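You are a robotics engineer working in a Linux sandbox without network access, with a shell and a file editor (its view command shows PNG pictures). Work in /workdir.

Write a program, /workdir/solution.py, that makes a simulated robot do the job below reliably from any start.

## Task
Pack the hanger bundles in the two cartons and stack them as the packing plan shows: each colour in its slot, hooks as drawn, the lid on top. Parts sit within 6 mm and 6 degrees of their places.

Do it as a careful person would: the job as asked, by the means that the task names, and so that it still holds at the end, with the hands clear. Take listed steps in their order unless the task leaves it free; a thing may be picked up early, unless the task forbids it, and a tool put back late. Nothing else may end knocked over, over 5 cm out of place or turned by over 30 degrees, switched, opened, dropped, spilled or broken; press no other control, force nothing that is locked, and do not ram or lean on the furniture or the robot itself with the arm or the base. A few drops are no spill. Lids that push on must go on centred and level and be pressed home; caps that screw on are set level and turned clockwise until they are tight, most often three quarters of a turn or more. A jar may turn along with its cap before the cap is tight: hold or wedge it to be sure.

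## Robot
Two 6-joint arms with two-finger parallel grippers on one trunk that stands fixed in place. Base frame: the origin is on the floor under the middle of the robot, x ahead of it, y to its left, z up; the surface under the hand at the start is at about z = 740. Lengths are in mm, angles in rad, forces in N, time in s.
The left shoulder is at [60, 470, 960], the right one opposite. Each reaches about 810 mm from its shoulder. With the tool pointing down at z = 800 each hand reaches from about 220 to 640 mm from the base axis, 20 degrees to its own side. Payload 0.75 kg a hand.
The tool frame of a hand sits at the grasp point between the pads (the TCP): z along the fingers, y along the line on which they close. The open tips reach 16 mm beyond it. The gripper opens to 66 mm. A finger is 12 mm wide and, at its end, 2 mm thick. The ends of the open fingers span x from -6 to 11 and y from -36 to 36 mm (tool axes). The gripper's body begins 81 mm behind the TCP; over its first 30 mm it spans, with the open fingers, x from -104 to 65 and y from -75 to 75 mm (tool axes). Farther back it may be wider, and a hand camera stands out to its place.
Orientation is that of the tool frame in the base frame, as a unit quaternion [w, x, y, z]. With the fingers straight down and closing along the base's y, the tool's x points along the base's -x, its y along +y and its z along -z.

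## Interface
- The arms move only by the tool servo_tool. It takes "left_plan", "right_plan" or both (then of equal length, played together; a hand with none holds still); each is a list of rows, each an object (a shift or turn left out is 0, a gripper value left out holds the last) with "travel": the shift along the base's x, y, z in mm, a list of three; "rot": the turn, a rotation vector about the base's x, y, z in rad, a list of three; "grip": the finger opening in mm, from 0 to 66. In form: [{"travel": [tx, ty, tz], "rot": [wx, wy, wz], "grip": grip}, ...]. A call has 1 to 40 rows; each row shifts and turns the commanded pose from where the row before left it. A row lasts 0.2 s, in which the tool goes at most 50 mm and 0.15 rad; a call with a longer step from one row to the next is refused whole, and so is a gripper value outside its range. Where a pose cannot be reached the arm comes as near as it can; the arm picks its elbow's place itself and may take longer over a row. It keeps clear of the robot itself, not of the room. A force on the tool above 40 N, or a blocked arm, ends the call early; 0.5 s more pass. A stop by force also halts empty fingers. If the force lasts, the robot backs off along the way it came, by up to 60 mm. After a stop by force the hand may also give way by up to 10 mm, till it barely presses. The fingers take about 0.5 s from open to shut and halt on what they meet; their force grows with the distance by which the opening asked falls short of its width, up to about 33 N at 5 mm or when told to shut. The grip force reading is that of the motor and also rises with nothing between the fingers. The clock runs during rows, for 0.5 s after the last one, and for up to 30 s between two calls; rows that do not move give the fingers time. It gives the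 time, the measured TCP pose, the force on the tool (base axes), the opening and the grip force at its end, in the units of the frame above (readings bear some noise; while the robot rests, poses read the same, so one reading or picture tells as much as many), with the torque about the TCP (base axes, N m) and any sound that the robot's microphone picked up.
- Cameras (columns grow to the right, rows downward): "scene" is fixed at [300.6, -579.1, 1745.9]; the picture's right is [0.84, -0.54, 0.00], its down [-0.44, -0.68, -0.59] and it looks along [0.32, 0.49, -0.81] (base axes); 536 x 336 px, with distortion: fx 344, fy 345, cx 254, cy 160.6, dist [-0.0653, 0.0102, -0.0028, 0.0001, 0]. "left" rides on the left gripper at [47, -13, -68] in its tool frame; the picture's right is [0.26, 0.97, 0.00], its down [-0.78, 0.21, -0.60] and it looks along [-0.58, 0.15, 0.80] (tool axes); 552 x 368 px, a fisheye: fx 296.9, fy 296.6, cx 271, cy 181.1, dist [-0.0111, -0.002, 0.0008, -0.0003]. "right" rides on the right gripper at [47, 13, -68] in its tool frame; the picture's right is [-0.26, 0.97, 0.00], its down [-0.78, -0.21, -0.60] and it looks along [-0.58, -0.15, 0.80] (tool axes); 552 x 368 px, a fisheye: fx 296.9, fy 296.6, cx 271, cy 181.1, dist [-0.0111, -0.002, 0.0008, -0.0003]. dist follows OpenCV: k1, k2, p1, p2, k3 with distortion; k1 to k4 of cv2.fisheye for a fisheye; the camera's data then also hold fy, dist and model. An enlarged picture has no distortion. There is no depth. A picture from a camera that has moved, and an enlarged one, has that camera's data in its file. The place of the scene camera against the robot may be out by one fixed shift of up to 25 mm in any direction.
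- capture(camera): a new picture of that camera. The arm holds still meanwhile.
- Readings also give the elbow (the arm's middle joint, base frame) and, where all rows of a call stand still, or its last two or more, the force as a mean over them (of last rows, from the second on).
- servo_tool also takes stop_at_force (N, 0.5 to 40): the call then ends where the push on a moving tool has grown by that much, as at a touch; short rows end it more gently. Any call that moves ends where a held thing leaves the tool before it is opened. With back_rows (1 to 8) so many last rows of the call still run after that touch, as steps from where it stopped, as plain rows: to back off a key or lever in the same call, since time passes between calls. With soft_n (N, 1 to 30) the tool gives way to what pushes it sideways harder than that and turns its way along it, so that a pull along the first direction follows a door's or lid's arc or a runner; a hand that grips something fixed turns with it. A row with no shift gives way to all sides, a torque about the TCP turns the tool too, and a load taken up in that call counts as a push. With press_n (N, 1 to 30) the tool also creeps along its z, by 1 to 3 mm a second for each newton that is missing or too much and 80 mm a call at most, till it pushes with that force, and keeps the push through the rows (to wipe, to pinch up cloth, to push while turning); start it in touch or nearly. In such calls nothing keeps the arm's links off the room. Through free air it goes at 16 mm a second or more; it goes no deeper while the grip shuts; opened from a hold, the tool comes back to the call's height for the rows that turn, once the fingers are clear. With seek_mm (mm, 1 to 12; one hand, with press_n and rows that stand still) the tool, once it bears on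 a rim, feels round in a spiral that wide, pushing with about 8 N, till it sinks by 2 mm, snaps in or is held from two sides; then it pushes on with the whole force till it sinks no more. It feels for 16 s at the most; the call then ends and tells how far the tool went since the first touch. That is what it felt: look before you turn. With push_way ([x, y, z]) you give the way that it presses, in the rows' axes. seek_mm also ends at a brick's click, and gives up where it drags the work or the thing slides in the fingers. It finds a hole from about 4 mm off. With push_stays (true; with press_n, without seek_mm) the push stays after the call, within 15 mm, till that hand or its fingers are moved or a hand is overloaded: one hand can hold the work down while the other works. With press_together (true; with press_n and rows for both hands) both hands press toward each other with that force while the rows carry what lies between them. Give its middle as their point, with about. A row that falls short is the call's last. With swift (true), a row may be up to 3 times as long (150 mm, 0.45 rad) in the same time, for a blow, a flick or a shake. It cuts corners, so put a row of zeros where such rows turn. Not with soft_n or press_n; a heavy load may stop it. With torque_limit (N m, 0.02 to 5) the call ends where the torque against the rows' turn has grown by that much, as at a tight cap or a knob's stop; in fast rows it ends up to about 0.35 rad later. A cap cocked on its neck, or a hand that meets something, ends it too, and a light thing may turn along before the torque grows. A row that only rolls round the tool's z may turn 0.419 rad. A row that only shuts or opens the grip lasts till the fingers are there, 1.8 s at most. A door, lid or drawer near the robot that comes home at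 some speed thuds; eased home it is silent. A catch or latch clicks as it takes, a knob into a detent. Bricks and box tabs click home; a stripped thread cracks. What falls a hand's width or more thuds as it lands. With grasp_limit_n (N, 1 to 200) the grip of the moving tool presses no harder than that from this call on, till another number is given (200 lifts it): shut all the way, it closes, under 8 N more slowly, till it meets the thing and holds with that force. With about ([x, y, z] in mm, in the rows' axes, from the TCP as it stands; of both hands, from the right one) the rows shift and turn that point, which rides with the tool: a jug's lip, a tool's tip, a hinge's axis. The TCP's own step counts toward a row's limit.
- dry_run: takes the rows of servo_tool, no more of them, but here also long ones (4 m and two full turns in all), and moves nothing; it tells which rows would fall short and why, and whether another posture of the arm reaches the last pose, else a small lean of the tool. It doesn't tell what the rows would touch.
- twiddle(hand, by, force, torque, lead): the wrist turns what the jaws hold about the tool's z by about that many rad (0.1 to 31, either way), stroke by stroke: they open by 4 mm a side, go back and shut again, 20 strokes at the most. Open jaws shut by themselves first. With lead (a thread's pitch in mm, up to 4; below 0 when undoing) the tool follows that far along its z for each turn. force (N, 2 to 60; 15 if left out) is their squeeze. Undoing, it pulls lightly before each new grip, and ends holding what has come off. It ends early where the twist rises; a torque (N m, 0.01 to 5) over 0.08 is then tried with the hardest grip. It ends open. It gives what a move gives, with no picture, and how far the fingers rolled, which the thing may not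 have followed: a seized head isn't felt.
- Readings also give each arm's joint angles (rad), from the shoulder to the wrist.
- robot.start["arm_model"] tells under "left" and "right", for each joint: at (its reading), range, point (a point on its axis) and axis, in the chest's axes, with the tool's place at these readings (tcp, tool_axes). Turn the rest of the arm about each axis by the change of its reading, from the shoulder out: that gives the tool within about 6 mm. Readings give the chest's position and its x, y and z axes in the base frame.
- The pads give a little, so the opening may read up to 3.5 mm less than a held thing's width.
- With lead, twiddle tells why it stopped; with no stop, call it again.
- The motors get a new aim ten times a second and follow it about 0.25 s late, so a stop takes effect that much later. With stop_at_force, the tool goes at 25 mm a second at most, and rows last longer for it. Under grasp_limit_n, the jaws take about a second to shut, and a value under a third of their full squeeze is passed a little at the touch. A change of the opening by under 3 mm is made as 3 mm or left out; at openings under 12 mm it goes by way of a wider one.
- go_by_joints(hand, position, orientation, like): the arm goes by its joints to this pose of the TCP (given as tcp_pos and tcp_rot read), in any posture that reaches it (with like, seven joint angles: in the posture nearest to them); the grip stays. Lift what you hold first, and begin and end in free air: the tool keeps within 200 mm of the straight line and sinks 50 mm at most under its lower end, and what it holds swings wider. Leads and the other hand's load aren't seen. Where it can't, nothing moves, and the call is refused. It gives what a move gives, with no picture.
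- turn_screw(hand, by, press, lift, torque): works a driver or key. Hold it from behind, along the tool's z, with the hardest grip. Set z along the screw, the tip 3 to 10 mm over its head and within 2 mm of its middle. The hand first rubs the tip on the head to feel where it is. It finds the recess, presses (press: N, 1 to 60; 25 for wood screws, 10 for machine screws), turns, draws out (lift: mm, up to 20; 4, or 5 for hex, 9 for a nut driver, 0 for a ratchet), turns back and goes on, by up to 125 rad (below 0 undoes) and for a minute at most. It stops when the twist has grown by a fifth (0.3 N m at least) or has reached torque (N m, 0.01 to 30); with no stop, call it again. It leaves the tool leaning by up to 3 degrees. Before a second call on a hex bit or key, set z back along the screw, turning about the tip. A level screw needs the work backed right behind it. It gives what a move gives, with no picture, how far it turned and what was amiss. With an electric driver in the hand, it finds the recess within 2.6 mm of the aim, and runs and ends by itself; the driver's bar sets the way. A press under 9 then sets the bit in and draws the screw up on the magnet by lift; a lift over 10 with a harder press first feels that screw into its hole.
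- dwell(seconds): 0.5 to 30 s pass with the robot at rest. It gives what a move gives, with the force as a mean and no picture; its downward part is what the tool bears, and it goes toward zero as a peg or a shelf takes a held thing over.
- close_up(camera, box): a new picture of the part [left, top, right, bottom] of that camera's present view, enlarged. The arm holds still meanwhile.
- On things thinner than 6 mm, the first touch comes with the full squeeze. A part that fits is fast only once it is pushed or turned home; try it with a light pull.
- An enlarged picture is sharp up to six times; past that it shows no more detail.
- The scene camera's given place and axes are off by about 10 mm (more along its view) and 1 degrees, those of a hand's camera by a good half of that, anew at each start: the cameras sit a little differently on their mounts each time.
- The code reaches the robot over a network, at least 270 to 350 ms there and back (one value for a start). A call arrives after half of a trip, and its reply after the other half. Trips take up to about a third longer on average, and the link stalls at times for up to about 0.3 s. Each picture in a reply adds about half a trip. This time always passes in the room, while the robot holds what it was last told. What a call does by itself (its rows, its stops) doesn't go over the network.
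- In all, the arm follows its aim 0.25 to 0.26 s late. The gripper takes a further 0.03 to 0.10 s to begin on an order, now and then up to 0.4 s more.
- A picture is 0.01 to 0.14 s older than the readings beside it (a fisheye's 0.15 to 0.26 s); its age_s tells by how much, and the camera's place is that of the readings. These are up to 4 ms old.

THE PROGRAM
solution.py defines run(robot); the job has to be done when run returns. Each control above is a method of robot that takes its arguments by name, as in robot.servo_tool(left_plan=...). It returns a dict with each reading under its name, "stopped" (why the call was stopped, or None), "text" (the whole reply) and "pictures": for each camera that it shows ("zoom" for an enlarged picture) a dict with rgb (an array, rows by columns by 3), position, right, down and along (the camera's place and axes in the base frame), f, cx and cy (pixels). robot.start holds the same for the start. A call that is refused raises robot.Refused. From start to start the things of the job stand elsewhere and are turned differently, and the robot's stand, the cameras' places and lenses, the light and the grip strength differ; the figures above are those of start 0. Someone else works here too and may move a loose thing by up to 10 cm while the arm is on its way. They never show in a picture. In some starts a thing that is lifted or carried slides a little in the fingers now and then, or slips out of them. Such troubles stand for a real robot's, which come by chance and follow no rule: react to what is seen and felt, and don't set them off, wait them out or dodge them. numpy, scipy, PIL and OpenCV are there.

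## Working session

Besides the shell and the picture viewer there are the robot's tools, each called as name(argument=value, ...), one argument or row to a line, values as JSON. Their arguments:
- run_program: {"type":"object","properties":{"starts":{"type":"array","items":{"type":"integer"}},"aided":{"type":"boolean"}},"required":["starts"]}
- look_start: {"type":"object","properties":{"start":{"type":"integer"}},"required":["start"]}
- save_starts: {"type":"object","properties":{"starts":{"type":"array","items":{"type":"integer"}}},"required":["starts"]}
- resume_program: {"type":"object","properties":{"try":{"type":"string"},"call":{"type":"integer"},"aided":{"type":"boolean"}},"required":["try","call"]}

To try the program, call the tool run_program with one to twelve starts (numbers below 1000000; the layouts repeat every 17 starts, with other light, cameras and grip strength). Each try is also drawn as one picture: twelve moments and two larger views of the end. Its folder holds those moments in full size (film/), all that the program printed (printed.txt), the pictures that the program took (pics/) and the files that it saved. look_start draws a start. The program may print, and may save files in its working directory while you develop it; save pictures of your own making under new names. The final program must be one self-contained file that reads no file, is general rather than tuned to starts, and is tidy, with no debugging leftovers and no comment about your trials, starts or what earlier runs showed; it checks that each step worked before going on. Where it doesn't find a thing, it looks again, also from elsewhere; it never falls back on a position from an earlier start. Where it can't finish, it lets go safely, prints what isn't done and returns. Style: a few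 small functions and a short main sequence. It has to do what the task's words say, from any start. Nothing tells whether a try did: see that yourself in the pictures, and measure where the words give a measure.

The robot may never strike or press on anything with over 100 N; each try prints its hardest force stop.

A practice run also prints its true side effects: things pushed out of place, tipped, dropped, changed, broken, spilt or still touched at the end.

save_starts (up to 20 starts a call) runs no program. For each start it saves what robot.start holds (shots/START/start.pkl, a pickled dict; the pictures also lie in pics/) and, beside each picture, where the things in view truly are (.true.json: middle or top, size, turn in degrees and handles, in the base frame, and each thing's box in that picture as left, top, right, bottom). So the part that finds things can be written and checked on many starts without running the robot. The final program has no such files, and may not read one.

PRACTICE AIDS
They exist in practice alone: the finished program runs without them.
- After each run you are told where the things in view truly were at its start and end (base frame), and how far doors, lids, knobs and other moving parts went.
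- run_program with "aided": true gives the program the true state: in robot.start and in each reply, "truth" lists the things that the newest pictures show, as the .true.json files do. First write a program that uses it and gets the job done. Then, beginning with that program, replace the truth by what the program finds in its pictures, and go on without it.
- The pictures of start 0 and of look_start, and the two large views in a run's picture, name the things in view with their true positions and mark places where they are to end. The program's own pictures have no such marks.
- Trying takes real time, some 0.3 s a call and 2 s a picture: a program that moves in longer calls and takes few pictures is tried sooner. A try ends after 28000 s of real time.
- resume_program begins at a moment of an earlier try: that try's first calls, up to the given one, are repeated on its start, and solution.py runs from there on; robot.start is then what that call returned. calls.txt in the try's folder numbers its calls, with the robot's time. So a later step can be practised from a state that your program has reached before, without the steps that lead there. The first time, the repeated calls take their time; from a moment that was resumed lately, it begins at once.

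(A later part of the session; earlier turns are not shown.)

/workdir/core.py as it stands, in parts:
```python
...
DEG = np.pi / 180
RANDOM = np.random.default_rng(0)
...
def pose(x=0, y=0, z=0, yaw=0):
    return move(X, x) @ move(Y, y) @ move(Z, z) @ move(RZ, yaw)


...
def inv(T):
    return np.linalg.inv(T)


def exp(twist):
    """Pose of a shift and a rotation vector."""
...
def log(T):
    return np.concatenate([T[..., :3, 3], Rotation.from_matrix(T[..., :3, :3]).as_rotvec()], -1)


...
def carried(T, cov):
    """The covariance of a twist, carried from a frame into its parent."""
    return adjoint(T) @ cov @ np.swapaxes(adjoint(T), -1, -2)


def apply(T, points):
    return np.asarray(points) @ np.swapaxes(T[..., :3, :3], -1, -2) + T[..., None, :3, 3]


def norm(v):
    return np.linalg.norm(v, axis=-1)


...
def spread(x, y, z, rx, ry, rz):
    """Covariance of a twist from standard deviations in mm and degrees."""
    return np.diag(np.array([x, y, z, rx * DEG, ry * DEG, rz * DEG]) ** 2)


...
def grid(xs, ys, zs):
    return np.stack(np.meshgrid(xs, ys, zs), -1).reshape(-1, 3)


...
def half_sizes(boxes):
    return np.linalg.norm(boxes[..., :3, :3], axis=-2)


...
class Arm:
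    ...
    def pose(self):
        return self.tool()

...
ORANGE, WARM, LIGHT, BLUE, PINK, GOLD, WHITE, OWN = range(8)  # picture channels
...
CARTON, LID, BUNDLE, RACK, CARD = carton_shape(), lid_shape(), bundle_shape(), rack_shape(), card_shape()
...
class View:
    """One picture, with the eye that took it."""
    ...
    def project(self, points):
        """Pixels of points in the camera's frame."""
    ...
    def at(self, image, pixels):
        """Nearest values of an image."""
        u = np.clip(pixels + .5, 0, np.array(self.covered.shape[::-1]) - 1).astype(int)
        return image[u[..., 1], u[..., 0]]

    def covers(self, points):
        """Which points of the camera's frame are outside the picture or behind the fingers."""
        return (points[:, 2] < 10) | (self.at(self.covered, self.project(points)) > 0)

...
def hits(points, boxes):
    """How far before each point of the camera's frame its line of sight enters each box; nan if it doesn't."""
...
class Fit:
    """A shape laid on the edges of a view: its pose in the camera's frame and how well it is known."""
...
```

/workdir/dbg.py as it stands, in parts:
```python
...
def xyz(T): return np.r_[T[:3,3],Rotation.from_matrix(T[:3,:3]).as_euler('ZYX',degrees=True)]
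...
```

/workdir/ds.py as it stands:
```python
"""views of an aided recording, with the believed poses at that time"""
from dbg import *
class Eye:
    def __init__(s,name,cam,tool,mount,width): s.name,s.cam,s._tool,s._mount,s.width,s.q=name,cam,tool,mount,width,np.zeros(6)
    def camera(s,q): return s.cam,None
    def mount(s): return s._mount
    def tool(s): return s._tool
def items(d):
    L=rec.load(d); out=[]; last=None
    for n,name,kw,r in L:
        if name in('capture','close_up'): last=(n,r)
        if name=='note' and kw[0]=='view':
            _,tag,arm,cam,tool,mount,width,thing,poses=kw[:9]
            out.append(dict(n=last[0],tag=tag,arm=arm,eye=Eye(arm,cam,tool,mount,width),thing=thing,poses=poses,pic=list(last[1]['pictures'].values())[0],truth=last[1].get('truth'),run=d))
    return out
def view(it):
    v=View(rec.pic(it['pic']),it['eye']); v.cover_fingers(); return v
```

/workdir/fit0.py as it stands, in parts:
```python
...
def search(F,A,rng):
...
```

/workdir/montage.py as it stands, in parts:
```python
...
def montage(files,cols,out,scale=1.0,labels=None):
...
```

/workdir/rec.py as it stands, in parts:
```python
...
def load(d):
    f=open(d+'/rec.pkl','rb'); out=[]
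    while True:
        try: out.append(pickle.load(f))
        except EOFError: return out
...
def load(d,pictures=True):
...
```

View /workdir/v/a.png

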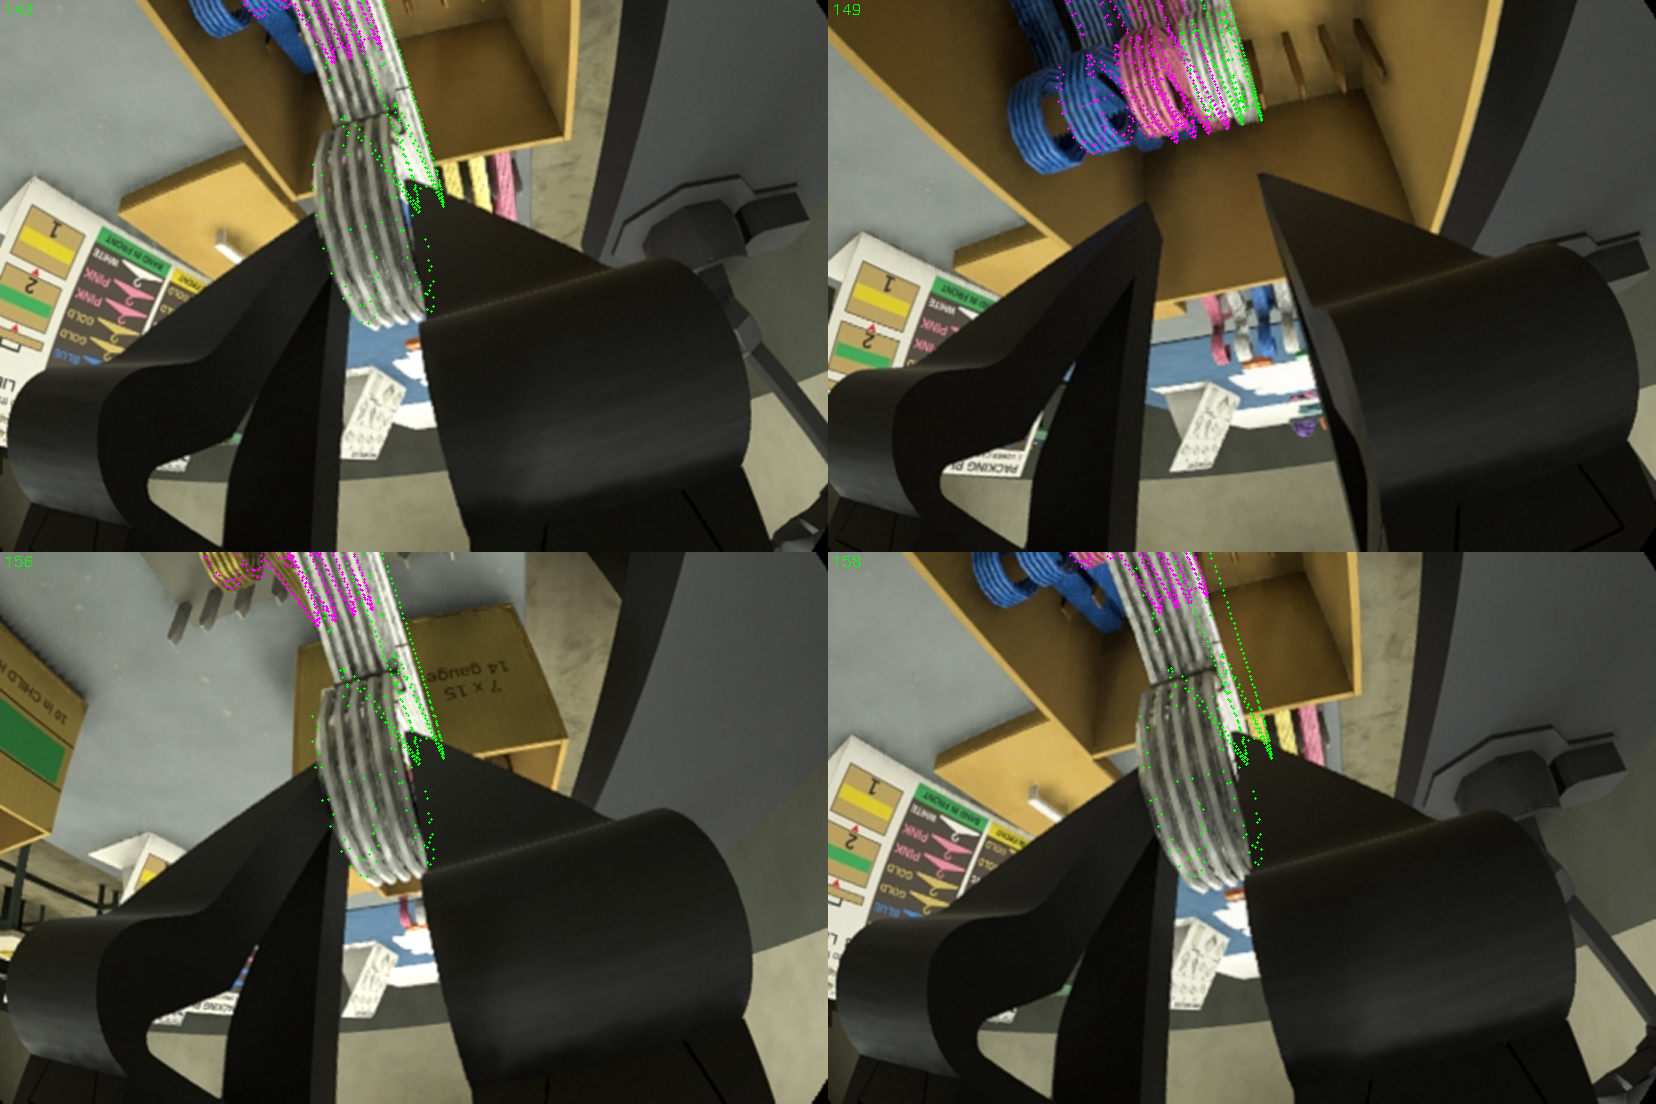

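```bash
cd /workdir; cat > hb.py <<'E'
from ds import *
import re
def held(runs,tags=('held','over')):
  out=[]
  for d in runs:
    I=items(d); logl=[l for l in open(d+'/log.txt') if re.search(r'(held|over) w ',l)]; alll=open(d+'/log.txt').readlines()
    for it in I:
        if it['tag'] in tags and it['arm']!='scene' and it['thing'] is not None and 'bundle' in it['poses'][it['thing']][0] and it['eye'].width<20:
            name,T=it['poses'][it['thing']]; it['col']=name.split()[0]; it['T']=T; it['off']=inv(it['eye'].tool())@T; it['tilt']=np.degrees(np.arccos(-it['off'][2,2]))
            l=[l for l in logl if int(l.split()[0])>=it['n'] and it['tag'] in l][0]; m=re.search(r'err \[(.*?)\] yaw (\S+) tilt (\S+) low (\S+)',l)
            it['e']=np.array(m.group(1).split()+[m.group(2)],float) if m else np.full(4,np.nan); it['l']=l; it['st']=int(d.split('start')[1])
            it['next']=([x for x in alll if x.split()[0].isdigit() and int(x.split()[0])>it['n'] and ('down from' in x or 'STANDS' in x or 'RECOVER' in x)]+[''])[0]
            out.append(it)
  return out
E
cat > t34.py <<'E'
from hb import *
H=held([f'runs/016_start{s}' for s in(30,31,32,33)],('over',)); ims=[];lab=[]
for col in ('gold','blue','pink','white'):
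    L=sorted([h for h in H if h['col']==col],key=lambda h:h['tilt'])
    for h in [L[i] for i in np.linspace(0,len(L)-1,5).astype(int)]:
        im=rec.pic(h['pic'])['rgb'][...,::-1]; v=view(h); u=v.project(apply(inv(v.pose())@h['T'],[(0,0,90)]))[0]; x=int(np.clip(u[0]-85,0,380))
        ims.append(im[:230,x:x+170]); lab.append(f"{h['st']} {h['n']} t{h['tilt']:.0f}")
montage(ims,10,'v/a.png',1.15,lab)
E
python3 t34.py
```

```text
Traceback (most recent call last):
  File "/workdir/t34.py", line 2, in <module>
    H=held([f'runs/016_start{s}' for s in(30,31,32,33)],('over',)); ims=[];lab=[]
  File "/workdir/hb.py", line 12, in held
    it['next']=([x for x in alll if x.split()[0].isdigit() and int(x.split()[0])>it['n'] and ('down from' in x or 'STANDS' in x or 'RECOVER' in x)]+[''])[0]
                                    ~~~~~~~~~^^^
IndexError: list index out of range
```

View /workdir/v/a.png

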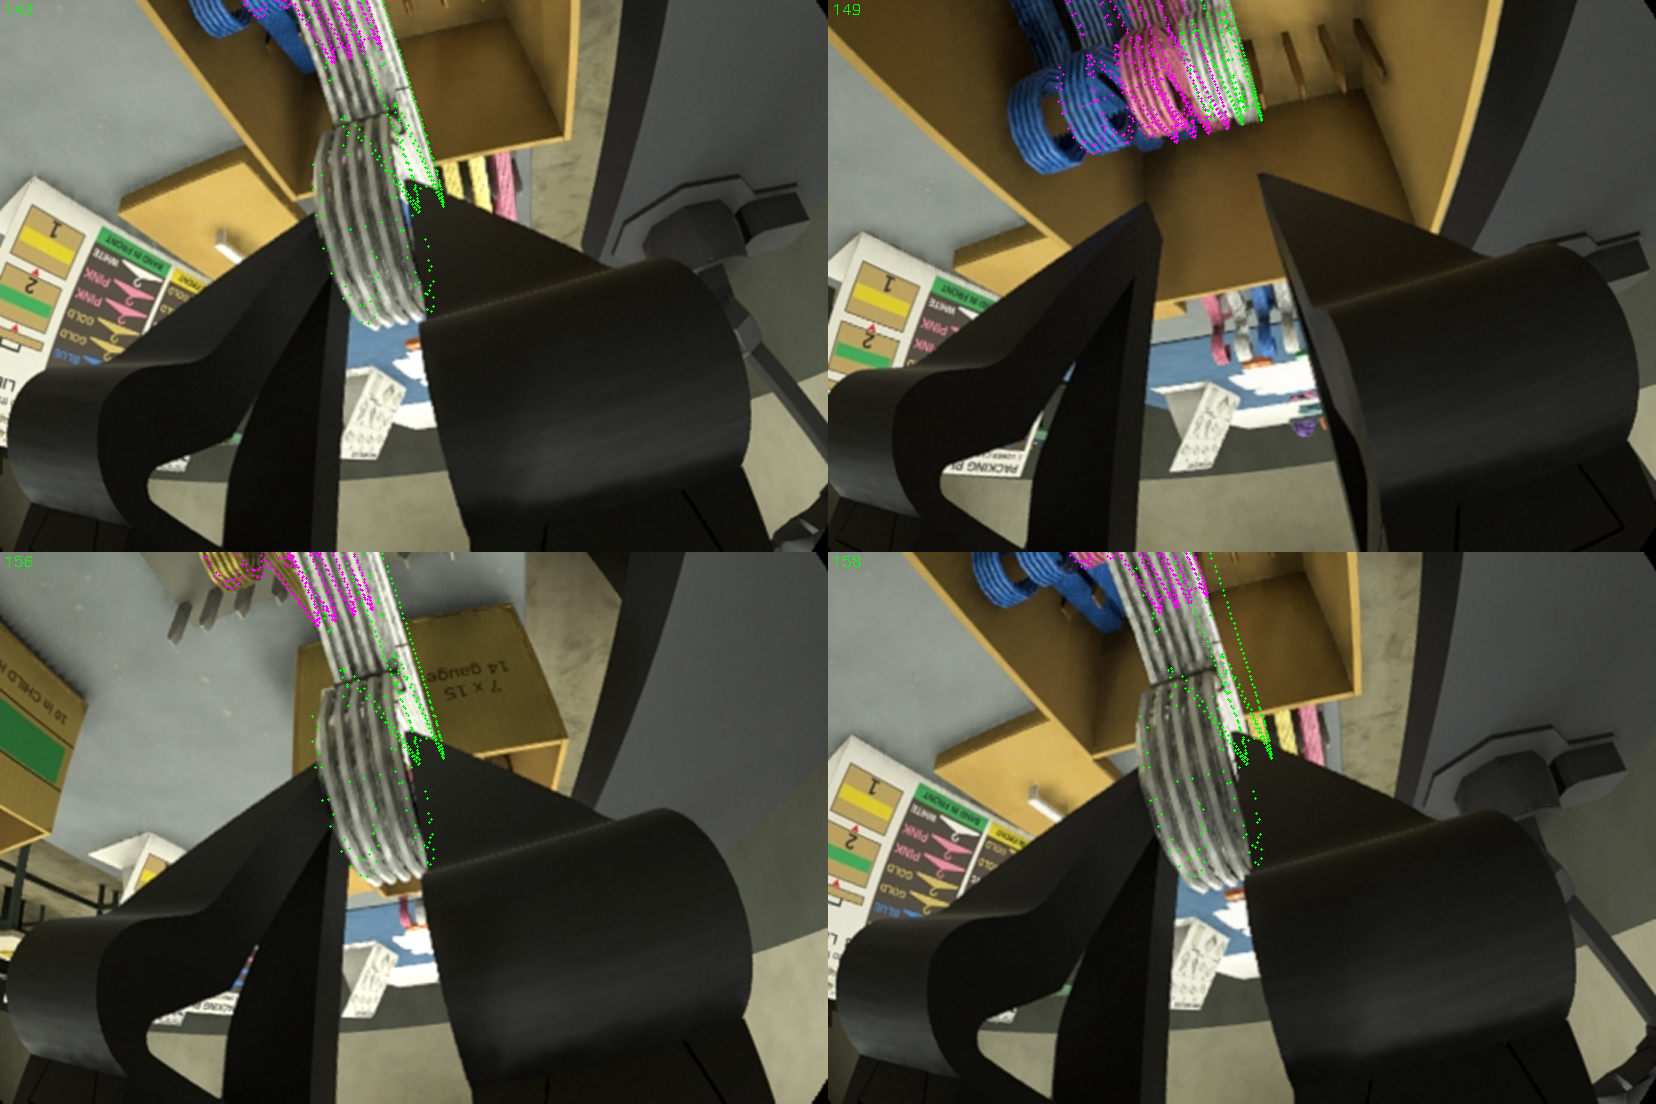

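```bash
cd /workdir; sed -i 's/if x.split()\[0\].isdigit() and/if x[:3].strip().isdigit() and/' hb.py; python3 t34.py && echo ok
```

```text
ok
```

View /workdir/v/a.png

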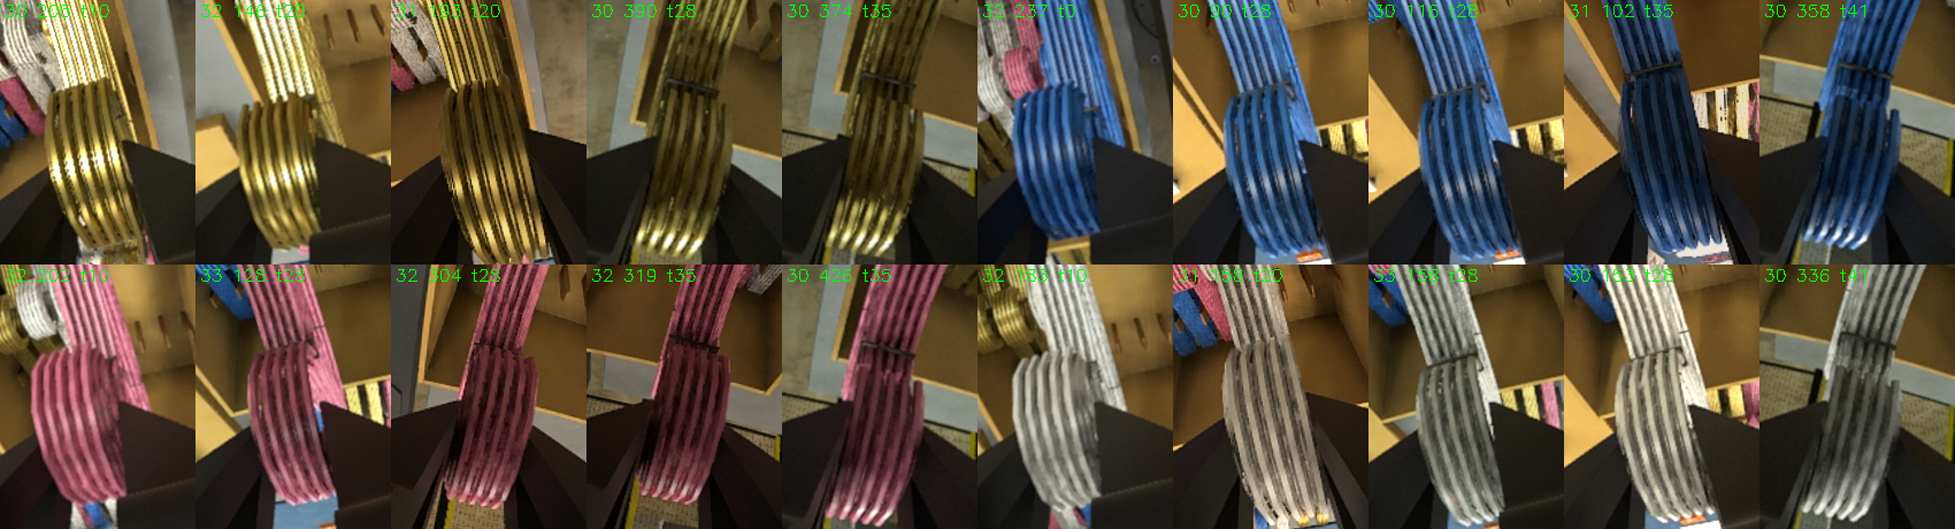

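```bash
cd /workdir; export OMP_NUM_THREADS=1; cat > t35.py <<'E'
from hb import *
H=held([f'runs/016_start{s}' for s in(30,31,32,33)])
pts=np.vstack([apply(T,grid(np.linspace(-1,1,2+int(half_sizes(T)[0])),np.linspace(-.9,.9,13),1)) for T in BUNDLE.boxes]+[apply(T,grid(np.linspace(-1,1,2+int(half_sizes(T)[0])),np.linspace(-.9,.9,13),-1)) for T in BUNDLE.boxes])
print(len(pts))
def stripes(v):
    g=np.log(v.channels[...,LIGHT]+.02); d=cv2.Sobel(cv2.GaussianBlur(g,(1,5),0),-1,1,0)/8
    return d/np.sqrt(cv2.blur(d*d,(15,15))+1e-4)
def compare(a,b):
    va,vb=view(a),view(b); T=inv(va.pose())@a['T']; P=apply(T,pts)
    ok=~va.covers(P)&~(hits(P,T@BUNDLE.boxes)>2).any(0)&(norm(P)<135); A,B=stripes(va),stripes(vb); u=va.project(P[ok]); z=pts[ok,2]
    out=[]
    for m in (z>84,z<=84):
        x,y=va.at(A,u[m]),vb.at(B,u[m]); c=[(x*vb.at(B,u[m]+(s,0))).sum()/np.sqrt((x*x).sum()*(y*y).sum()+1e-9) for s in range(-4,5)]
        out+=[c[4],np.argmax(c)-4,m.sum()]
    return out
R=[]
for a,b in zip(H,H[1:]):
    if b['tag']=='over' and a['st']==b['st']:
        o=compare(a,b); dw=b['eye'].width-a['eye'].width; R.append((min(o[0],o[3]),f"{b['st']} {b['n']} {a['tag']} {b['col']} t{b['tilt']:.0f} hook {o[0]:.2f} {o[1]} sh {o[3]:.2f} {o[4]} n{o[5]} dw {dw:.1f} de {(b['e']-a['e']).round(1)} {b['l'].split('tilt')[-1][:7]} {'STANDS' if 'STANDS' in b['next'] else ''}"))
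R.sort(); print('\n'.join(r[1] for r in R[:20])); print(np.round([r[0] for r in R[20:]],2)); print([r[1] for r in R[20:] if 'STANDS' in r[1]])
E
python3 t35.py
```

```text
9152
31 353 held white t28 hook 0.56 0 sh -0.59 4 n321 dw -0.9 de [-1.8  0.5  3.2  1.1]  2/0.4  STANDS
33 158 held white t28 hook -0.19 -4 sh 0.29 1 n314 dw -0.8 de [nan nan nan nan] 158  31 
33 107 held blue t35 hook -0.15 -4 sh 0.61 -1 n304 dw -1.0 de [1.7 0.8 3.1 1. ]  0/0.4  
31 193 held gold t20 hook 0.40 -1 sh 0.10 -2 n197 dw -0.7 de [-0.3  0.6  4.1 -1. ]  2/0.3  STANDS
31 200 over gold t20 hook 0.31 -2 sh 0.74 1 n197 dw -0.5 de [ 0.4 -0.9  3.2  0.6]  1/1.8  
31 359 over white t28 hook 0.72 0 sh 0.42 -1 n321 dw 0.0 de [ 3.4 -0.2  1.6 -0.2]  4/1.6  
31 303 held gold t35 hook 0.54 0 sh 0.42 0 n305 dw 0.0 de [ 0.3  0.3 -1.5  0.2]  1/0.3  
31 246 held white t35 hook 0.51 1 sh 0.70 -1 n311 dw -0.7 de [-0.5 -1.9 -0.4  0.2]  1/0.5  
32 356 held gold t28 hook 0.54 0 sh 0.72 0 n292 dw 0.0 de [ 0.7 -0.3  0.3 -0.3]  0/0.5  
30 390 held gold t28 hook 0.57 0 sh 0.55 0 n284 dw 0.0 de [ 0.6 -0.4 -0.6 -0.2]  0/0.2  
32 304 held pink t28 hook 0.75 1 sh 0.67 1 n291 dw 0.0 de [ 1.2 -1.2 -0.5 -0.1]  0/0.5  
32 339 held gold t35 hook 0.84 0 sh 0.68 0 n283 dw 0.0 de [ 0.7  1.   0.5 -0.5]  0/0.2  
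31 282 held gold t35 hook 0.81 0 sh 0.68 0 n310 dw 0.0 de [ 0.7 -0.6 -1.1 -0.8]  1/0.7  
32 372 held blue t28 hook 0.73 1 sh 0.79 1 n298 dw 0.0 de [ 0.7 -0.2 -0.2  0.1]  0/0.2  
32 202 held pink t10 hook 0.79 0 sh 0.75 -1 n288 dw 0.0 de [-0.1 -0.2 -0.6  0.2]  0/0.2  
32 163 held white t20 hook 0.75 -1 sh 0.84 -1 n274 dw 0.0 de [nan nan nan nan] 163  35 
32 218 held blue t10 hook 0.78 0 sh 0.91 0 n293 dw 0.0 de [ 1.2 -0.2  0.   0.3]  1/0.6  
31 87 held blue t35 hook 0.78 0 sh 0.87 0 n243 dw 0.0 de [-1.   0.2 -0.8 -0.2]  1/0.4  
30 374 held gold t35 hook 0.89 0 sh 0.78 -1 n274 dw 0.0 de [-0.4 -0.9 -0.9 -0.3]  1/0.5  
31 102 held blue t35 hook 0.79 0 sh 0.79 1 n240 dw 0.0 de [-1.3 -0.6 -1.2  0.4]  0/0.4  
[0.79 0.79 0.81 0.82 0.82 0.82 0.83 0.83 0.83 0.84 0.85 0.85 0.86 0.86 0.86 0.86 0.86 0.87 0.88 0.88 0.89 0.9  0.9  0.9  0.9  0.91 0.92 0.92 0.93 0.93 0.94 0.94]
['30 90 held blue t28 hook 0.86 0 sh 0.92 0 n295 dw 0.0 de [-0.9 -0.5 -1.2 -0.2]  0/0.7  STANDS', '32 139 held gold t20 hook 0.94 0 sh 0.92 0 n278 dw 0.0 de [-0.3  1.2 -0.3  0. ]  1/0.3  STANDS', '30 329 held white t41 hook 0.94 0 sh 0.94 0 n272 dw 0.0 de [ 0.8 -0.8  0.3 -0.3]  0/0.3  STANDS']
```

```bash
cd /workdir; export OMP_NUM_THREADS=1; cat > t36.py <<'E'
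from hb import *
H=held([f'runs/016_start{s}' for s in(30,31,32,33)])
def ribs(step=2.):
    out=[]
    for T in BUNDLE.boxes:
        h=half_sizes(T); n=max(1,int(2*h[0]/step)); xs=(np.arange(n)+.5)/n*2-1
        for s in(-1,1): out.append(apply(T,np.array([[(x,y/h[1],s*2.2/h[2]) for y in np.arange(-4,5)*1.7] for x in xs]).reshape(-1,3)).reshape(-1,9,3))
    return np.vstack(out)
RIBS=ribs()
def fit(v,T,cov,show=False):
    mid=apply(T,RIBS[:,4]); ok=~v.covers(apply(T,RIBS[:,1]))&~v.covers(apply(T,RIBS[:,7]))&~(hits(mid,T@BUNDLE.boxes)>2.5).any(0)&(norm(mid)<150)
    R=RIBS[ok]; g=np.log(v.picture['rgb'].astype(np.float32).max(2)+8); g=cv2.GaussianBlur(g,(0,0),.8)
    twists=np.zeros((1,6)); prior=inv(cov)
    for scale,count in((1.2,1500),(.3,600),(.12,400),(.05,300)):
        twists=twists[np.arange(count)%len(twists)]+RANDOM.multivariate_normal(np.zeros(6),cov*scale**2,count)
        u=v.project(apply(T@exp(twists),R.reshape(-1,3))).astype(np.float32); val=cv2.remap(g,u,None,cv2.INTER_LINEAR).reshape(count,-1,9)
        sc=np.tanh(np.minimum(val[...,0:-1:2],val[...,2::2])*4-4*val[...,1::2]).sum((1,2))
        tot=sc-W*np.einsum('ni,ij,nj->n',twists,prior,twists); o=np.argsort(-tot)[:30]; twists=twists[o]
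    return twists[0],sc[o[0]]/len(R)/4,len(R),R
W=1.
if __name__=='__main__':
  rows=[]; ims=[]; lab=[]
  for h in H:
    v=view(h); T=inv(v.pose())@h['T']; P=pose(0,0,115); cov=carried(P,spread(2,.6,2.5,2,1.5,1))
    t,sc,n,R=fit(v,T,cov); D=exp(t); feet=apply(D,[(-78,0,0),(0,0,0),(78,0,0),(0,0,63.5),(0,0,115)])-[(-78,0,0),(0,0,0),(78,0,0),(0,0,63.5),(0,0,115)]
    h['r']=np.r_[feet[3],feet[1,1],feet[4,1],t[3:]/DEG,sc]; 
    h['s']=f"{h['st']} {h['n']} {h['tag']} {h['col']} t{h['tilt']:.0f} true {h['e']} got {feet[3].round(1)} bar {feet[1,1]:.1f} hook {feet[4,1]:.1f} rot {(t[3:]/DEG).round(1)} sc {sc:.2f}/{n} {'STANDS' if 'STANDS' in h['next'] and h['tag']=='over' else ''}"
    if 'STANDS' in h['s'] or abs(feet[1,1])>2.2 or (h['st'],h['n']) in((33,107),(31,246)): print(h['s'])
  R=np.array([h['r'] for h in H]); E=np.array([h['e'] for h in H]); print('median',np.median(R,0),'mad',1.48*np.median(abs(R-np.median(R,0)),0))
  print('corr',[np.corrcoef(R[~np.isnan(E[:,0]),i],E[~np.isnan(E[:,0]),j])[0,1].round(2) for i,j in((0,0),(1,1),(2,2),(7,3))])
  d=np.array([b['r']-a['r'] for a,b in zip(H,H[1:]) if a['tag']=='held' and b['tag']=='over' and a['eye'].width==b['eye'].width]); print('repeat',d.std(0))
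E
time python3 t36.py | cut -c1-180
```

```text
30 88 held blue t28 true [ 0.5 -0.1  1.3  0.1] got [-0.6  2.6 -2.5] bar 6.2 hook -0.4 rot [ 3.3 -1.4 -1.2] sc 0.77/23 
30 90 over blue t28 true [-0.4 -0.6  0.1 -0.1] got [-0.5 -1.3 -3.2] bar -2.4 hook -0.5 rot [-1.  -0.8  0.3] sc 0.77/23 STANDS
30 95 over blue t28 true [-2.1 -0.3  0.7 -0.1] got [-0.5 -1.5 -2.6] bar -2.6 hook -0.5 rot [-1.1 -1.1 -0.2] sc 0.74/23 
30 131 held pink t28 true [-0.2  0.   0.4 -0.2] got [-1.2 -1.5 -3. ] bar -2.9 hook -0.3 rot [-1.3 -0.1 -0.3] sc 0.70/22 
30 133 over pink t28 true [-1.1 -0.  -1.3 -0.2] got [-1.2 -1.5 -3. ] bar -2.9 hook -0.3 rot [-1.2  0.2 -0.4] sc 0.75/22 
30 151 held white t28 true [-0.1 -0.4  0.1  0.1] got [-0.7 -1.4 -2.8] bar -2.8 hook -0.3 rot [-1.3 -0.4 -0.2] sc 0.71/23 
30 153 over white t28 true [-1.1 -0.4  0.6 -0.2] got [ 0.3 -1.7 -2.4] bar -3.6 hook -0.1 rot [-1.7 -1.6 -0.4] sc 0.78/23 
30 169 held white t20 true [nan nan nan nan] got [-2.   3.1 -3.1] bar 6.6 hook 0.2 rot [ 3.2 -0.1 -0.7] sc 0.87/21 
30 171 over white t20 true [nan nan nan nan] got [-0.7  2.9 -3.1] bar 6.2 hook 0.1 rot [ 3.  -1.3 -0.6] sc 0.88/21 
30 187 held gold t20 true [-0.5  0.5  0.2  0.1] got [-1.4  1.6 -2.6] bar 3.7 hook -0.1 rot [ 1.9 -1.2 -0.6] sc 0.76/21 
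30 189 over gold t20 true [-0.7 -1.2 -0.1 -0.2] got [-3.1  1.7 -1.2] bar 3.9 hook -0.1 rot [ 2.   1.2 -0.6] sc 0.72/21 
30 203 held gold t10 true [ 0.1  0.2  0.4 -0. ] got [-2.8  2.9 -4.4] bar 5.8 hook 0.6 rot [ 2.6 -0.2  0. ] sc 0.59/22 
30 205 over gold t10 true [-1.1 -0.   0.3 -0.6] got [-1.8  2.7 -3.1] bar 6.1 hook -0.2 rot [3.1 0.7 0.3] sc 0.69/22 
30 311 held white t0 true [0.1 0.7 0.  0.2] got [ 2.1  2.  -4.4] bar 4.2 hook 0.3 rot [ 1.9 -0.5  1.3] sc 0.80/31 
30 327 held white t41 true [-1.  -0.1  0.2  0.6] got [ 3.1  2.7 -1.3] bar 5.6 hook 0.4 rot [ 2.6 -0.6  1.7] sc 0.78/23 
30 329 over white t41 true [-0.2 -0.9  0.5  0.3] got [ 0.5  2.7 -1.5] bar 5.4 hook 0.5 rot [2.5 1.5 2.2] sc 0.79/23 STANDS
30 336 over white t41 true [ 0.  -0.7  0.7  0.1] got [ 0.4 -1.5 -0.9] bar -2.9 hook -0.5 rot [-1.2  0.5  0.1] sc 0.76/23 
30 356 held blue t41 true [ 0.1 -1.2  0.9 -0.6] got [ 2.4  1.9 -0.2] bar 3.7 hook 0.4 rot [ 1.6 -0.8  2.5] sc 0.86/23 
30 358 over blue t41 true [ 0.3 -1.8  0.3  0. ] got [ 1.5  1.9 -1.6] bar 3.7 hook 0.4 rot [1.6 0.5 1.6] sc 0.88/23 
30 372 held gold t35 true [1.  0.4 1.2 0.4] got [ 2.8 -1.5 -1.4] bar -3.2 hook -0.1 rot [-1.6 -0.2 -0.4] sc 0.78/27 
30 374 over gold t35 true [ 0.6 -0.5  0.3  0.1] got [ 2.7 -1.6 -1.4] bar -3.2 hook -0.3 rot [-1.4 -1.5 -0.6] sc 0.71/27 
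30 388 held gold t28 true [-1.5 -0.2  0.8  0.3] got [ 0.7  2.1 -1.8] bar 4.4 hook 0.2 rot [2.1 0.4 1.9] sc 0.74/26 
30 390 over gold t28 true [-0.9 -0.6  0.2  0.1] got [ 0.3 -1.9 -1.9] bar -4.0 hook -0.2 rot [-1.9  0.5 -0.3] sc 0.77/26 
30 406 held pink t35 true [0.  0.3 1.1 0.6] got [ 0.6 -1.9 -0.5] bar -3.7 hook -0.5 rot [-1.6  0.7 -0.2] sc 0.80/26 
30 408 over pink t35 true [-0.4 -0.5 -0.4  0.5] got [-0.1 -1.9 -1. ] bar -3.9 hook -0.4 rot [-1.7  1.6 -0.5] sc 0.83/26 
30 424 held pink t35 true [0.7 0.2 1.1 0.3] got [ 2.  -2.1 -1. ] bar -4.2 hook -0.3 rot [-1.9  0.3 -0.2] sc 0.80/28 
30 426 over pink t35 true [ 0.6 -0.6  0.8 -0.3] got [ 0.1 -2.3  0.2] bar -4.1 hook -0.8 rot [-1.7  0.7 -0.6] sc 0.82/28 
30 441 held white t35 true [0.4 0.3 0.4 0.3] got [ 0.8 -2.  -1.1] bar -4.1 hook -0.3 rot [-1.9  1.3 -0.7] sc 0.84/26 
30 443 over white t35 true [0.6 0.  0.7 0.1] got [ 1.9 -2.  -0.5] bar -3.7 hook -0.6 rot [-1.5  0.3 -0.7] sc 0.81/26 
31 85 held blue t35 true [1.  0.3 1.6 0.5] got [-1.6  1.7 -1. ] bar 4.0 hook -0.1 rot [ 2.  -1.  -1.5] sc 0.73/25 
31 87 over blue t35 true [0.  0.5 0.8 0.3] got [-0.8  1.5 -1.2] bar 3.6 hook -0.1 rot [ 1.9 -1.  -1.9] sc 0.75/25 
31 100 held blue t35 true [ 0.8  1.   2.  -0.3] got [-1.   2.  -1.7] bar 4.2 hook 0.2 rot [ 2.  -0.3 -1.7] sc 0.71/26 
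31 102 over blue t35 true [-0.5  0.4  0.8  0.1] got [-0.3  1.7 -1.5] bar 3.6 hook 0.1 rot [ 1.7 -2.5 -1.5] sc 0.77/26 
31 117 held pink t28 true [1.  0.1 1.5 0.4] got [-1.   1.9 -2.6] bar 4.3 hook -0.1 rot [ 2.2 -1.4 -1.4] sc 0.85/25 
31 119 over pink t28 true [-0.7 -0.3  0.3 -0.3] got [ 0.1  1.7 -2.5] bar 3.9 hook -0.1 rot [ 2.  -1.4 -1.7] sc 0.82/25 
31 135 held white t28 true [ 0.2  1.3  0.9 -0.4] got [-1.1  2.7 -3.2] bar 5.9 hook 0.1 rot [ 2.9 -1.4 -2.1] sc 0.86/25 
31 137 over white t28 true [-0.4  0.3  0.9 -0.5] got [ 0.3  2.  -2.1] bar 4.6 hook -0.0 rot [ 2.3 -1.7 -1.9] sc 0.81/25 
31 156 held white t20 true [nan nan nan nan] got [-1.8  2.3 -1.9] bar 5.1 hook 0.0 rot [ 2.6 -1.2 -1.3] sc 0.86/25 
31 158 over white t20 true [nan nan nan nan] got [-0.6  2.3 -2.2] bar 5.2 hook 0.0 rot [ 2.6 -1.7 -1.8] sc 0.90/25 
31 172 held gold t20 true [-0.2 -0.1  0.3  0.4] got [-2.3  1.4 -2.3] bar 3.2 hook 0.0 rot [ 1.6 -1.4 -0.8] sc 0.88/24 
31 174 over gold t20 true [-0.8 -0.  -0.1 -0.3] got [-2.1  1.4 -1.7] bar 3.3 hook -0.2 rot [ 1.7  0.2 -0.8] sc 0.84/24 
31 191 held gold t20 true [-0.   1.1  1.   0.3] got [-1.8  2.5 -2.8] bar 5.3 hook 0.2 rot [ 2.5 -1.8 -1.5] sc 0.89/24 
31 193 over gold t20 true [-0.3  1.7  5.1 -0.7] got [-2.6  3.4  1.3] bar 7.5 hook 0.1 rot [ 3.7 -0.6 -1.4] sc 0.92/24 STANDS
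31 200 over gold t20 true [ 0.1  0.8  8.3 -0.1] got [-3.7  2.9  2.4] bar 5.7 hook 0.6 rot [ 2.5  1.4 -1.9] sc 0.90/23 
31 244 held white t35 true [-0.  -0.2  1.2 -0.8] got [ 0.4  1.2 -2. ] bar 2.9 hook -0.1 rot [1.5 3.  1.4] sc 0.86/32 
31 246 over white t35 true [-0.5 -2.1  0.8 -0.6] got [ 0.9  0.9 -1.2] bar 1.9 hook 0.2 rot [0.9 0.2 1.8] sc 0.81/32 
31 262 held blue t35 true [ 0.2 -0.4  1.5 -0.3] got [ 1.5  2.3 -2.1] bar 5.0 hook 0.2 rot [2.4 1.2 2.3] sc 0.79/32 
31 264 over blue t35 true [ 0.4 -0.6 -0.7 -0.7] got [ 1.4  2.3 -2.2] bar 5.1 hook -0.0 rot [2.6 0.7 2.1] sc 0.78/32 
31 280 held gold t35 true [-0.5 -0.1  1.   0.1] got [ 2.6  1.9 -1.7] bar 4.3 hook -0.1 rot [ 2.2 -0.3  1.2] sc 0.76/32 
31 282 over gold t35 true [ 0.2 -0.7 -0.1 -0.7] got [ 3.9  1.8 -0.2] bar 4.0 hook -0.1 rot [ 2.  -0.5  1.8] sc 0.66/32 
31 301 held gold t35 true [ 0.3 -0.6  1.  -0.3] got [ 1.1  1.7 -1.1] bar 3.8 hook -0.0 rot [ 1.9 -0.2  1.1] sc 0.69/32 
31 303 over gold t35 true [ 0.6 -0.3 -0.5 -0.1] got [ 2.3  1.7 -1.1] bar 3.6 hook 0.1 rot [1.8 0.2 2.3] sc 0.62/32 
31 317 held pink t35 true [-0.1 -0.   1.4 -0.3] got [2.8 2.1 0.1] bar 4.9 hook -0.3 rot [2.6 1.2 1.6] sc 0.76/32 
31 319 over pink t35 true [-0.8 -0.2 -0.7  0.4] got [ 1.6  2.2 -3.4] bar 4.7 hook 0.2 rot [2.3 1.9 1.8] sc 0.78/32 
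31 336 held pink t28 true [-0.1  0.7  0.9  0.1] got [ 2.4  2.7 -1.4] bar 6.1 hook -0.1 rot [ 3.  -1.9  2.5] sc 0.80/31 
31 338 over pink t28 true [-0.2 -0.1  0.9  0.4] got [ 1.7  2.4 -3.6] bar 5.3 hook 0.0 rot [2.6 1.1 1.6] sc 0.75/31 
31 351 held white t28 true [ 0.2  0.6  1.1 -0.2] got [ 1.1  1.9 -2.2] bar 4.5 hook -0.2 rot [2.3 0.3 1.5] sc 0.78/31 
31 353 over white t28 true [-1.6  1.1  4.3  0.9] got [ 2.9  4.  -1.8] bar 8.2 hook 0.5 rot [ 3.9 -0.1  2.9] sc 0.79/30 STANDS
31 359 over white t28 true [1.8 0.9 5.9 0.7] got [ 0.7  3.5 -4.3] bar 7.5 hook 0.2 rot [ 3.6 -0.6  1.9] sc 0.71/30 
32 137 held gold t20 true [ 0.9 -1.9  0.8  0.1] got [ 3.7 -1.1 -3.3] bar -2.4 hook -0.1 rot [-1.1 -0.6 -1.5] sc 0.56/29 
32 139 over gold t20 true [ 0.6 -0.7  0.5  0.1] got [ 3.  -0.5 -2.3] bar -2.2 hook 0.9 rot [-1.5 -1.  -0.5] sc 0.55/29 STANDS
32 286 held white t28 true [-0.3  0.7  0.8  0.3] got [-0.1  0.9 -3.3] bar 3.7 hook -1.4 rot [ 2.6 -1.  -0.5] sc 0.82/29 
32 288 over white t28 true [ 1.4 -0.7  1.   0.4] got [ 0.5  0.7 -2.2] bar 3.0 hook -1.3 rot [ 2.1 -0.1 -1.1] sc 0.82/29 
32 302 held pink t28 true [ 0.1  0.9  0.9 -0.1] got [ 1.3  1.3 -1.7] bar 4.3 hook -1.1 rot [ 2.7 -1.2 -0.8] sc 0.80/29 
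32 304 over pink t28 true [ 1.3 -0.3  0.4 -0.2] got [ 1.3  0.8 -2. ] bar 3.4 hook -1.3 rot [ 2.3 -0.5 -0.9] sc 0.84/29 
32 317 held pink t35 true [-0.8  1.   0.7  0.3] got [-0.9  1.1 -1.8] bar 3.9 hook -1.2 rot [ 2.6  0.  -0.6] sc 0.74/29 
32 319 over pink t35 true [ 0.6 -0.5  0.5  0.1] got [-0.3  0.9 -2.4] bar 3.5 hook -1.3 rot [ 2.4 -0.3 -1.3] sc 0.71/29 
32 337 held gold t35 true [-1.1 -0.8  0.6 -0. ] got [1.  1.9 0.4] bar 5.2 hook -0.8 rot [ 3.  -0.1 -1.3] sc 0.63/29 
32 339 over gold t35 true [-0.4  0.2  1.1 -0.5] got [0.7 2.  0.1] bar 5.6 hook -0.9 rot [ 3.2 -0.5 -1.3] sc 0.59/29 
32 354 held gold t28 true [-0.   0.2  0.7  0.1] got [ 2.2  1.  -0.1] bar 3.2 hook -0.7 rot [ 1.9 -0.9 -1. ] sc 0.83/29 
32 356 over gold t28 true [ 0.7 -0.1  1.  -0.2] got [2.7 1.5 0.1] bar 4.5 hook -0.9 rot [ 2.7 -0.2 -2. ] sc 0.70/29 
32 370 held blue t28 true [-0.5  0.2  1.2  0.4] got [ 0.3  0.7 -2.1] bar 3.3 hook -1.3 rot [ 2.3 -0.3 -0.1] sc 0.82/29 
32 372 over blue t28 true [ 0.2 -0.   1.   0.5] got [ 1.6  0.6 -2.1] bar 3.0 hook -1.3 rot [ 2.2 -0.5 -0.4] sc 0.82/29 
32 386 held white t28 true [ 0.2 -1.3  0.4 -0.2] got [-1.1  1.6 -2.1] bar 5.1 hook -1.2 rot [ 3.1  1.  -1.7] sc 0.76/29 
32 388 over white t28 true [0.  0.3 0.5 0.4] got [ 0.3  1.2 -0.6] bar 4.2 hook -1.2 rot [ 2.7  0.4 -0.5] sc 0.78/29 
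33 90 held blue t35 true [ 0.6  0.1  0.3 -0.6] got [-2.5  2.2 -2.2] bar 5.3 hook -0.3 rot [ 2.8 -0.7  0.6] sc 0.63/22 
33 92 over blue t35 true [-0.5 -0.2 -0.2 -0.5] got [ 0.2 -1.3 -2.5] bar -2.6 hook -0.1 rot [-1.2 -1.2 -0.6] sc 0.65/22 
33 105 held blue t35 true [-1.6 -0.5  0.  -0.7] got [-1.1 -1.3 -2.8] bar -2.4 hook -0.5 rot [-0.9 -0.8 -0.8] sc 0.62/22 
33 107 over blue t35 true [0.1 0.3 3.1 0.3] got [-0.5  2.1 -0.3] bar 5.0 hook -0.3 rot [ 2.6 -0.6 -0.8] sc 0.67/22 
33 126 held pink t28 true [ 1.1 -0.8  0.6 -0.5] got [-3.1  1.6 -1.7] bar 3.7 hook -0.1 rot [1.9 0.5 0.2] sc 0.65/24 
33 128 over pink t28 true [ 0.5 -0.7  0.4 -0.8] got [ 0.6  2.2 -5.3] bar 5.3 hook -0.4 rot [ 2.9 -1.6 -1.2] sc 0.72/24 
33 158 over white t28 true [nan nan nan nan] got [ 0.7  2.2 -3. ] bar 5.0 hook -0.1 rot [ 2.5 -1.3 -0.7] sc 0.61/27 
median [ 0.34  1.35 -2.14  3.61 -0.09  1.92 -0.35 -0.54  0.76] mad [1.86 1.44 1.21 2.95 0.39 1.53 1.07 0.99 0.08]
corr [np.float64(0.32), np.float64(0.18), np.float64(0.33), np.float64(0.07)]
repeat [1.21 1.   1.23 2.2  0.27 1.1  1.14 0.7  0.05]
real	0m7.711s
user	0m7.000s
sys	0m0.744s
```

```bash
cd /workdir; export OMP_NUM_THREADS=1; cat > t37.py <<'E'
from ds import *
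for st in(30,31,32,33):
    L=[x for x in rec.load(f'runs/016_start{st}') if x[1]=='servo_tool']; out=[]; cur={}
    for n,name,kw,r in L:
        h='left' if 'left_plan' in kw else 'right'; g=[x['grip'] for x in kw[h+'_plan'] if 'grip' in x]; w=r[h+'_width']
        if g and g[0]==0: cur[h]=[w]
        elif g and h in cur: c=cur.pop(h); out.append(f'{c[0]}'+''.join(f'{b-a:+.1f}' if abs(b-a)>.05 else '.' for a,b in zip(c,c[1:])))
        elif h in cur: cur[h].append(w)
    print(st,' '.join(out))
for it in items('runs/016_start30'):
    if 459<it['n']<=467:
        v=view(it) if it['arm']!='scene' else View(rec.pic(it['pic']),it['eye']); T=dict(it['poses'])['lid']; t=[t for t in it['truth'] if 'lid' in t['name']]
        f=Fit(v,LID,inv(v.pose())@T,spread(4,4,4,2,2,2)); print(it['n'],it['arm'],xyz(v.pose()@f.pose),round(f.share,2),t and (t[0]['centre'],t[0]['foot_top_z'],t[0]['size']))
E
python3 t37.py
```

```text
30 4.5........... 13.4............... 13.4....... 13.4.......... 13.4....... 13.8........ 14.1...... 14.1...... 4.5.......... 4.5......... 4.5.......... 14.1....... 13.4............... 13.8..... 13.4...... 13.1....... 13.4........ 13.8...... 13.4....... 14.1-0.7-0.3+0.3
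31 4.6.......... 13.6..... 13.6....... 13.6....... 13.3.......... 13.3...... 13.8......... 13.8-0.2-0.7.....-0.5..... 4.6.......... 13.8.-0.7..... 13.6....... 13.8...-0.7-0.2+0.2..... 13.6...... 13.8..-0.2...... 13.3..... 13.8.-0.9...+0.2-0.2.......... 13.8-0.7......... 14.0-0.9............
32 4.3+0.2....... 13.4....... 13.4-0.1......-0.1..... 13.7-0.1......... 13.9-0.2....... 14.3..... 13.4........ 14.1-0.1......... 4.3.+0.2........ 13.9...... 13.9..... 14.1........ 13.7....... 13.7...... 13.4...... 13.6........ 13.0........
33 4.4+0.2..... 13.7..... 13.9.-1.0.... 14.4..... 13.5..... 13.9-0.2-0.8-1.3-0.4...-0.2.-0.4
461 left [ 391.06    7.54 1050.27   91.3     0.28   -0.04] 1.0 ([391.0, 7.0, 1074.0], [1049.0, 1100.0], [290.0, 196.0, 50.0])
462 scene [ 390.99    5.76 1047.83   91.14    0.24    0.21] 0.79 ([391.0, 7.0, 1074.0], [1049.0, 1100.0], [290.0, 196.0, 50.0])
464 right [ 390.14    7.77 1047.7    91.38    0.      0.24] 0.87 ([391.0, 7.0, 1072.0], [1047.0, 1097.0], [290.0, 196.0, 50.0])
466 right [ 391.25    6.97 1046.47   91.09    0.01    0.19] 0.81 ([391.0, 6.0, 1071.0], [1045.0, 1096.0], [290.0, 196.0, 50.0])
```

```bash
cd /workdir; cat > t38.py <<'E'
from ds import *
for st,a,b in((30,456,469),(32,395,425)):
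  for n,name,kw,r in rec.load(f'runs/016_start{st}'):
    if a<=n<=b and r and 'truth' in r:
        t=[t for t in r['truth'] if 'lid' in t['name']]
        if st==30 or t and t[0]['centre'][2]>790: print(st,n,name[:5],[k[0] for k in kw if 'plan' in k],r.get('clock'),r.get('left_tcp_pos'),r.get('left_width'),r.get('right_width'),t and (t[0]['centre'],t[0]['tilt']))
E
python3 t38.py | cut -c1-120; grep '^.\{9\}lid:' runs/016_start32/log.txt
```

```text
30 456 servo ['l'] 791.1 [639.4, 281.1, 791.3] 35.5 65.6 ([641.0, 287.0, 765.0], 0)
30 457 servo ['l'] 792.4 [640.7, 280.4, 791.9] 14.1 65.6 ([643.0, 287.0, 766.0], 1)
30 458 servo ['l'] 794.4 [638.0, 283.0, 879.8] 13.4 65.6 ([641.0, 289.0, 854.0], 5)
30 459 captu [] None None None None ([641.0, 289.0, 854.0], 5)
30 460 servo ['l'] 799.7 [390.6, 1.9, 1104.8] 13.1 65.6 ([391.0, 7.0, 1075.0], 0)
30 461 captu [] None None None None ([391.0, 7.0, 1074.0], 0)
30 462 close [] None None None None ([391.0, 7.0, 1074.0], 0)
30 463 servo ['r'] 805.0 [390.4, 1.7, 1102.3] 13.1 65.6 ([391.0, 7.0, 1072.0], 0)
30 464 captu [] None None None None ([391.0, 7.0, 1072.0], 0)
30 465 servo ['r'] 810.0 [390.2, 1.3, 1100.8] 13.1 65.6 ([391.0, 6.0, 1071.0], 0)
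30 466 captu [] None None None None ([391.0, 6.0, 1071.0], 0)
30 467 servo ['r'] 813.9 [390.1, 1.2, 1100.0] 13.1 65.6 ([391.0, 6.0, 1070.0], 0)
30 468 servo ['l'] 815.7 [392.0, 0.4, 1086.5] 13.4 65.6 ([392.0, 5.0, 1057.0], 2)
30 469 servo ['l'] 817.4 [391.9, 0.3, 1086.7] 33.3 65.6 ([393.0, 5.0, 1049.0], 7)
32 406 servo ['l'] 781.7 [306.9, -5.0, 1103.7] 13.0 65.9 ([306.0, -4.0, 1079.0], 0)
32 407 captu [] None None None None ([306.0, -4.0, 1079.0], 0)
32 408 close [] None None None None ([306.0, -4.0, 1079.0], 0)
32 409 servo ['l'] 783.8 [308.4, -7.3, 1100.0] 13.0 65.9 ([307.0, -6.0, 1075.0], 0)
32 410 servo ['l'] 785.0 [308.6, -8.9, 1089.5] 13.0 65.9 ([308.0, -7.0, 1065.0], 0)
32 411 servo ['l'] 786.0 [309.2, -8.2, 1089.6] 13.0 65.9 ([308.0, -7.0, 1065.0], 0)
32 412 servo ['l'] 787.0 [308.2, -7.4, 1090.4] 13.0 65.9 ([307.0, -6.0, 1066.0], 0)
32 413 servo ['l'] 788.5 [307.9, -7.4, 1076.5] 13.0 65.9 ([307.0, -6.0, 1052.0], 0)
32 414 servo ['l'] 789.9 [308.3, -7.5, 1064.1] 13.0 65.9 ([307.0, -6.0, 1040.0], 0)
32 415 servo ['l'] 791.1 [308.9, -6.6, 1063.5] 33.0 65.9 ([307.0, -6.0, 1039.0], 0)
32 416 servo ['l'] 792.9 [308.0, 10.5, 1108.7] 33.0 65.9 ([307.0, -6.0, 1039.0], 0)
32 417 captu [] None None None None ([307.0, -6.0, 1039.0], 0)
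32 418 close [] None None None None ([307.0, -6.0, 1039.0], 0)
32 419 servo ['r'] 797.3 [307.9, 10.8, 1111.6] 33.0 65.9 ([307.0, -6.0, 1039.0], 0)
32 420 captu [] None None None None ([307.0, -6.0, 1039.0], 0)
32 421 servo ['r'] 800.2 [308.0, 10.9, 1112.9] 33.0 65.9 ([307.0, -6.0, 1039.0], 0)
32 422 captu [] None None None None ([307.0, -6.0, 1039.0], 0)
32 423 servo ['r'] 803.1 [308.1, 11.3, 1114.1] 33.0 65.9 ([307.0, -6.0, 1039.0], 0)
32 424 captu [] None None None None ([307.0, -6.0, 1039.0], 0)
32 425 servo ['r'] 806.1 [308.0, 11.6, 1115.3] 33.0 65.9 ([307.0, -6.0, 1039.0], 0)
397  764 lid: left tilt 20 roll 0 at [-3.  0.] from [597. 311.] -> GOAL [ 310.    0. 1013.   92.] aside 0
```

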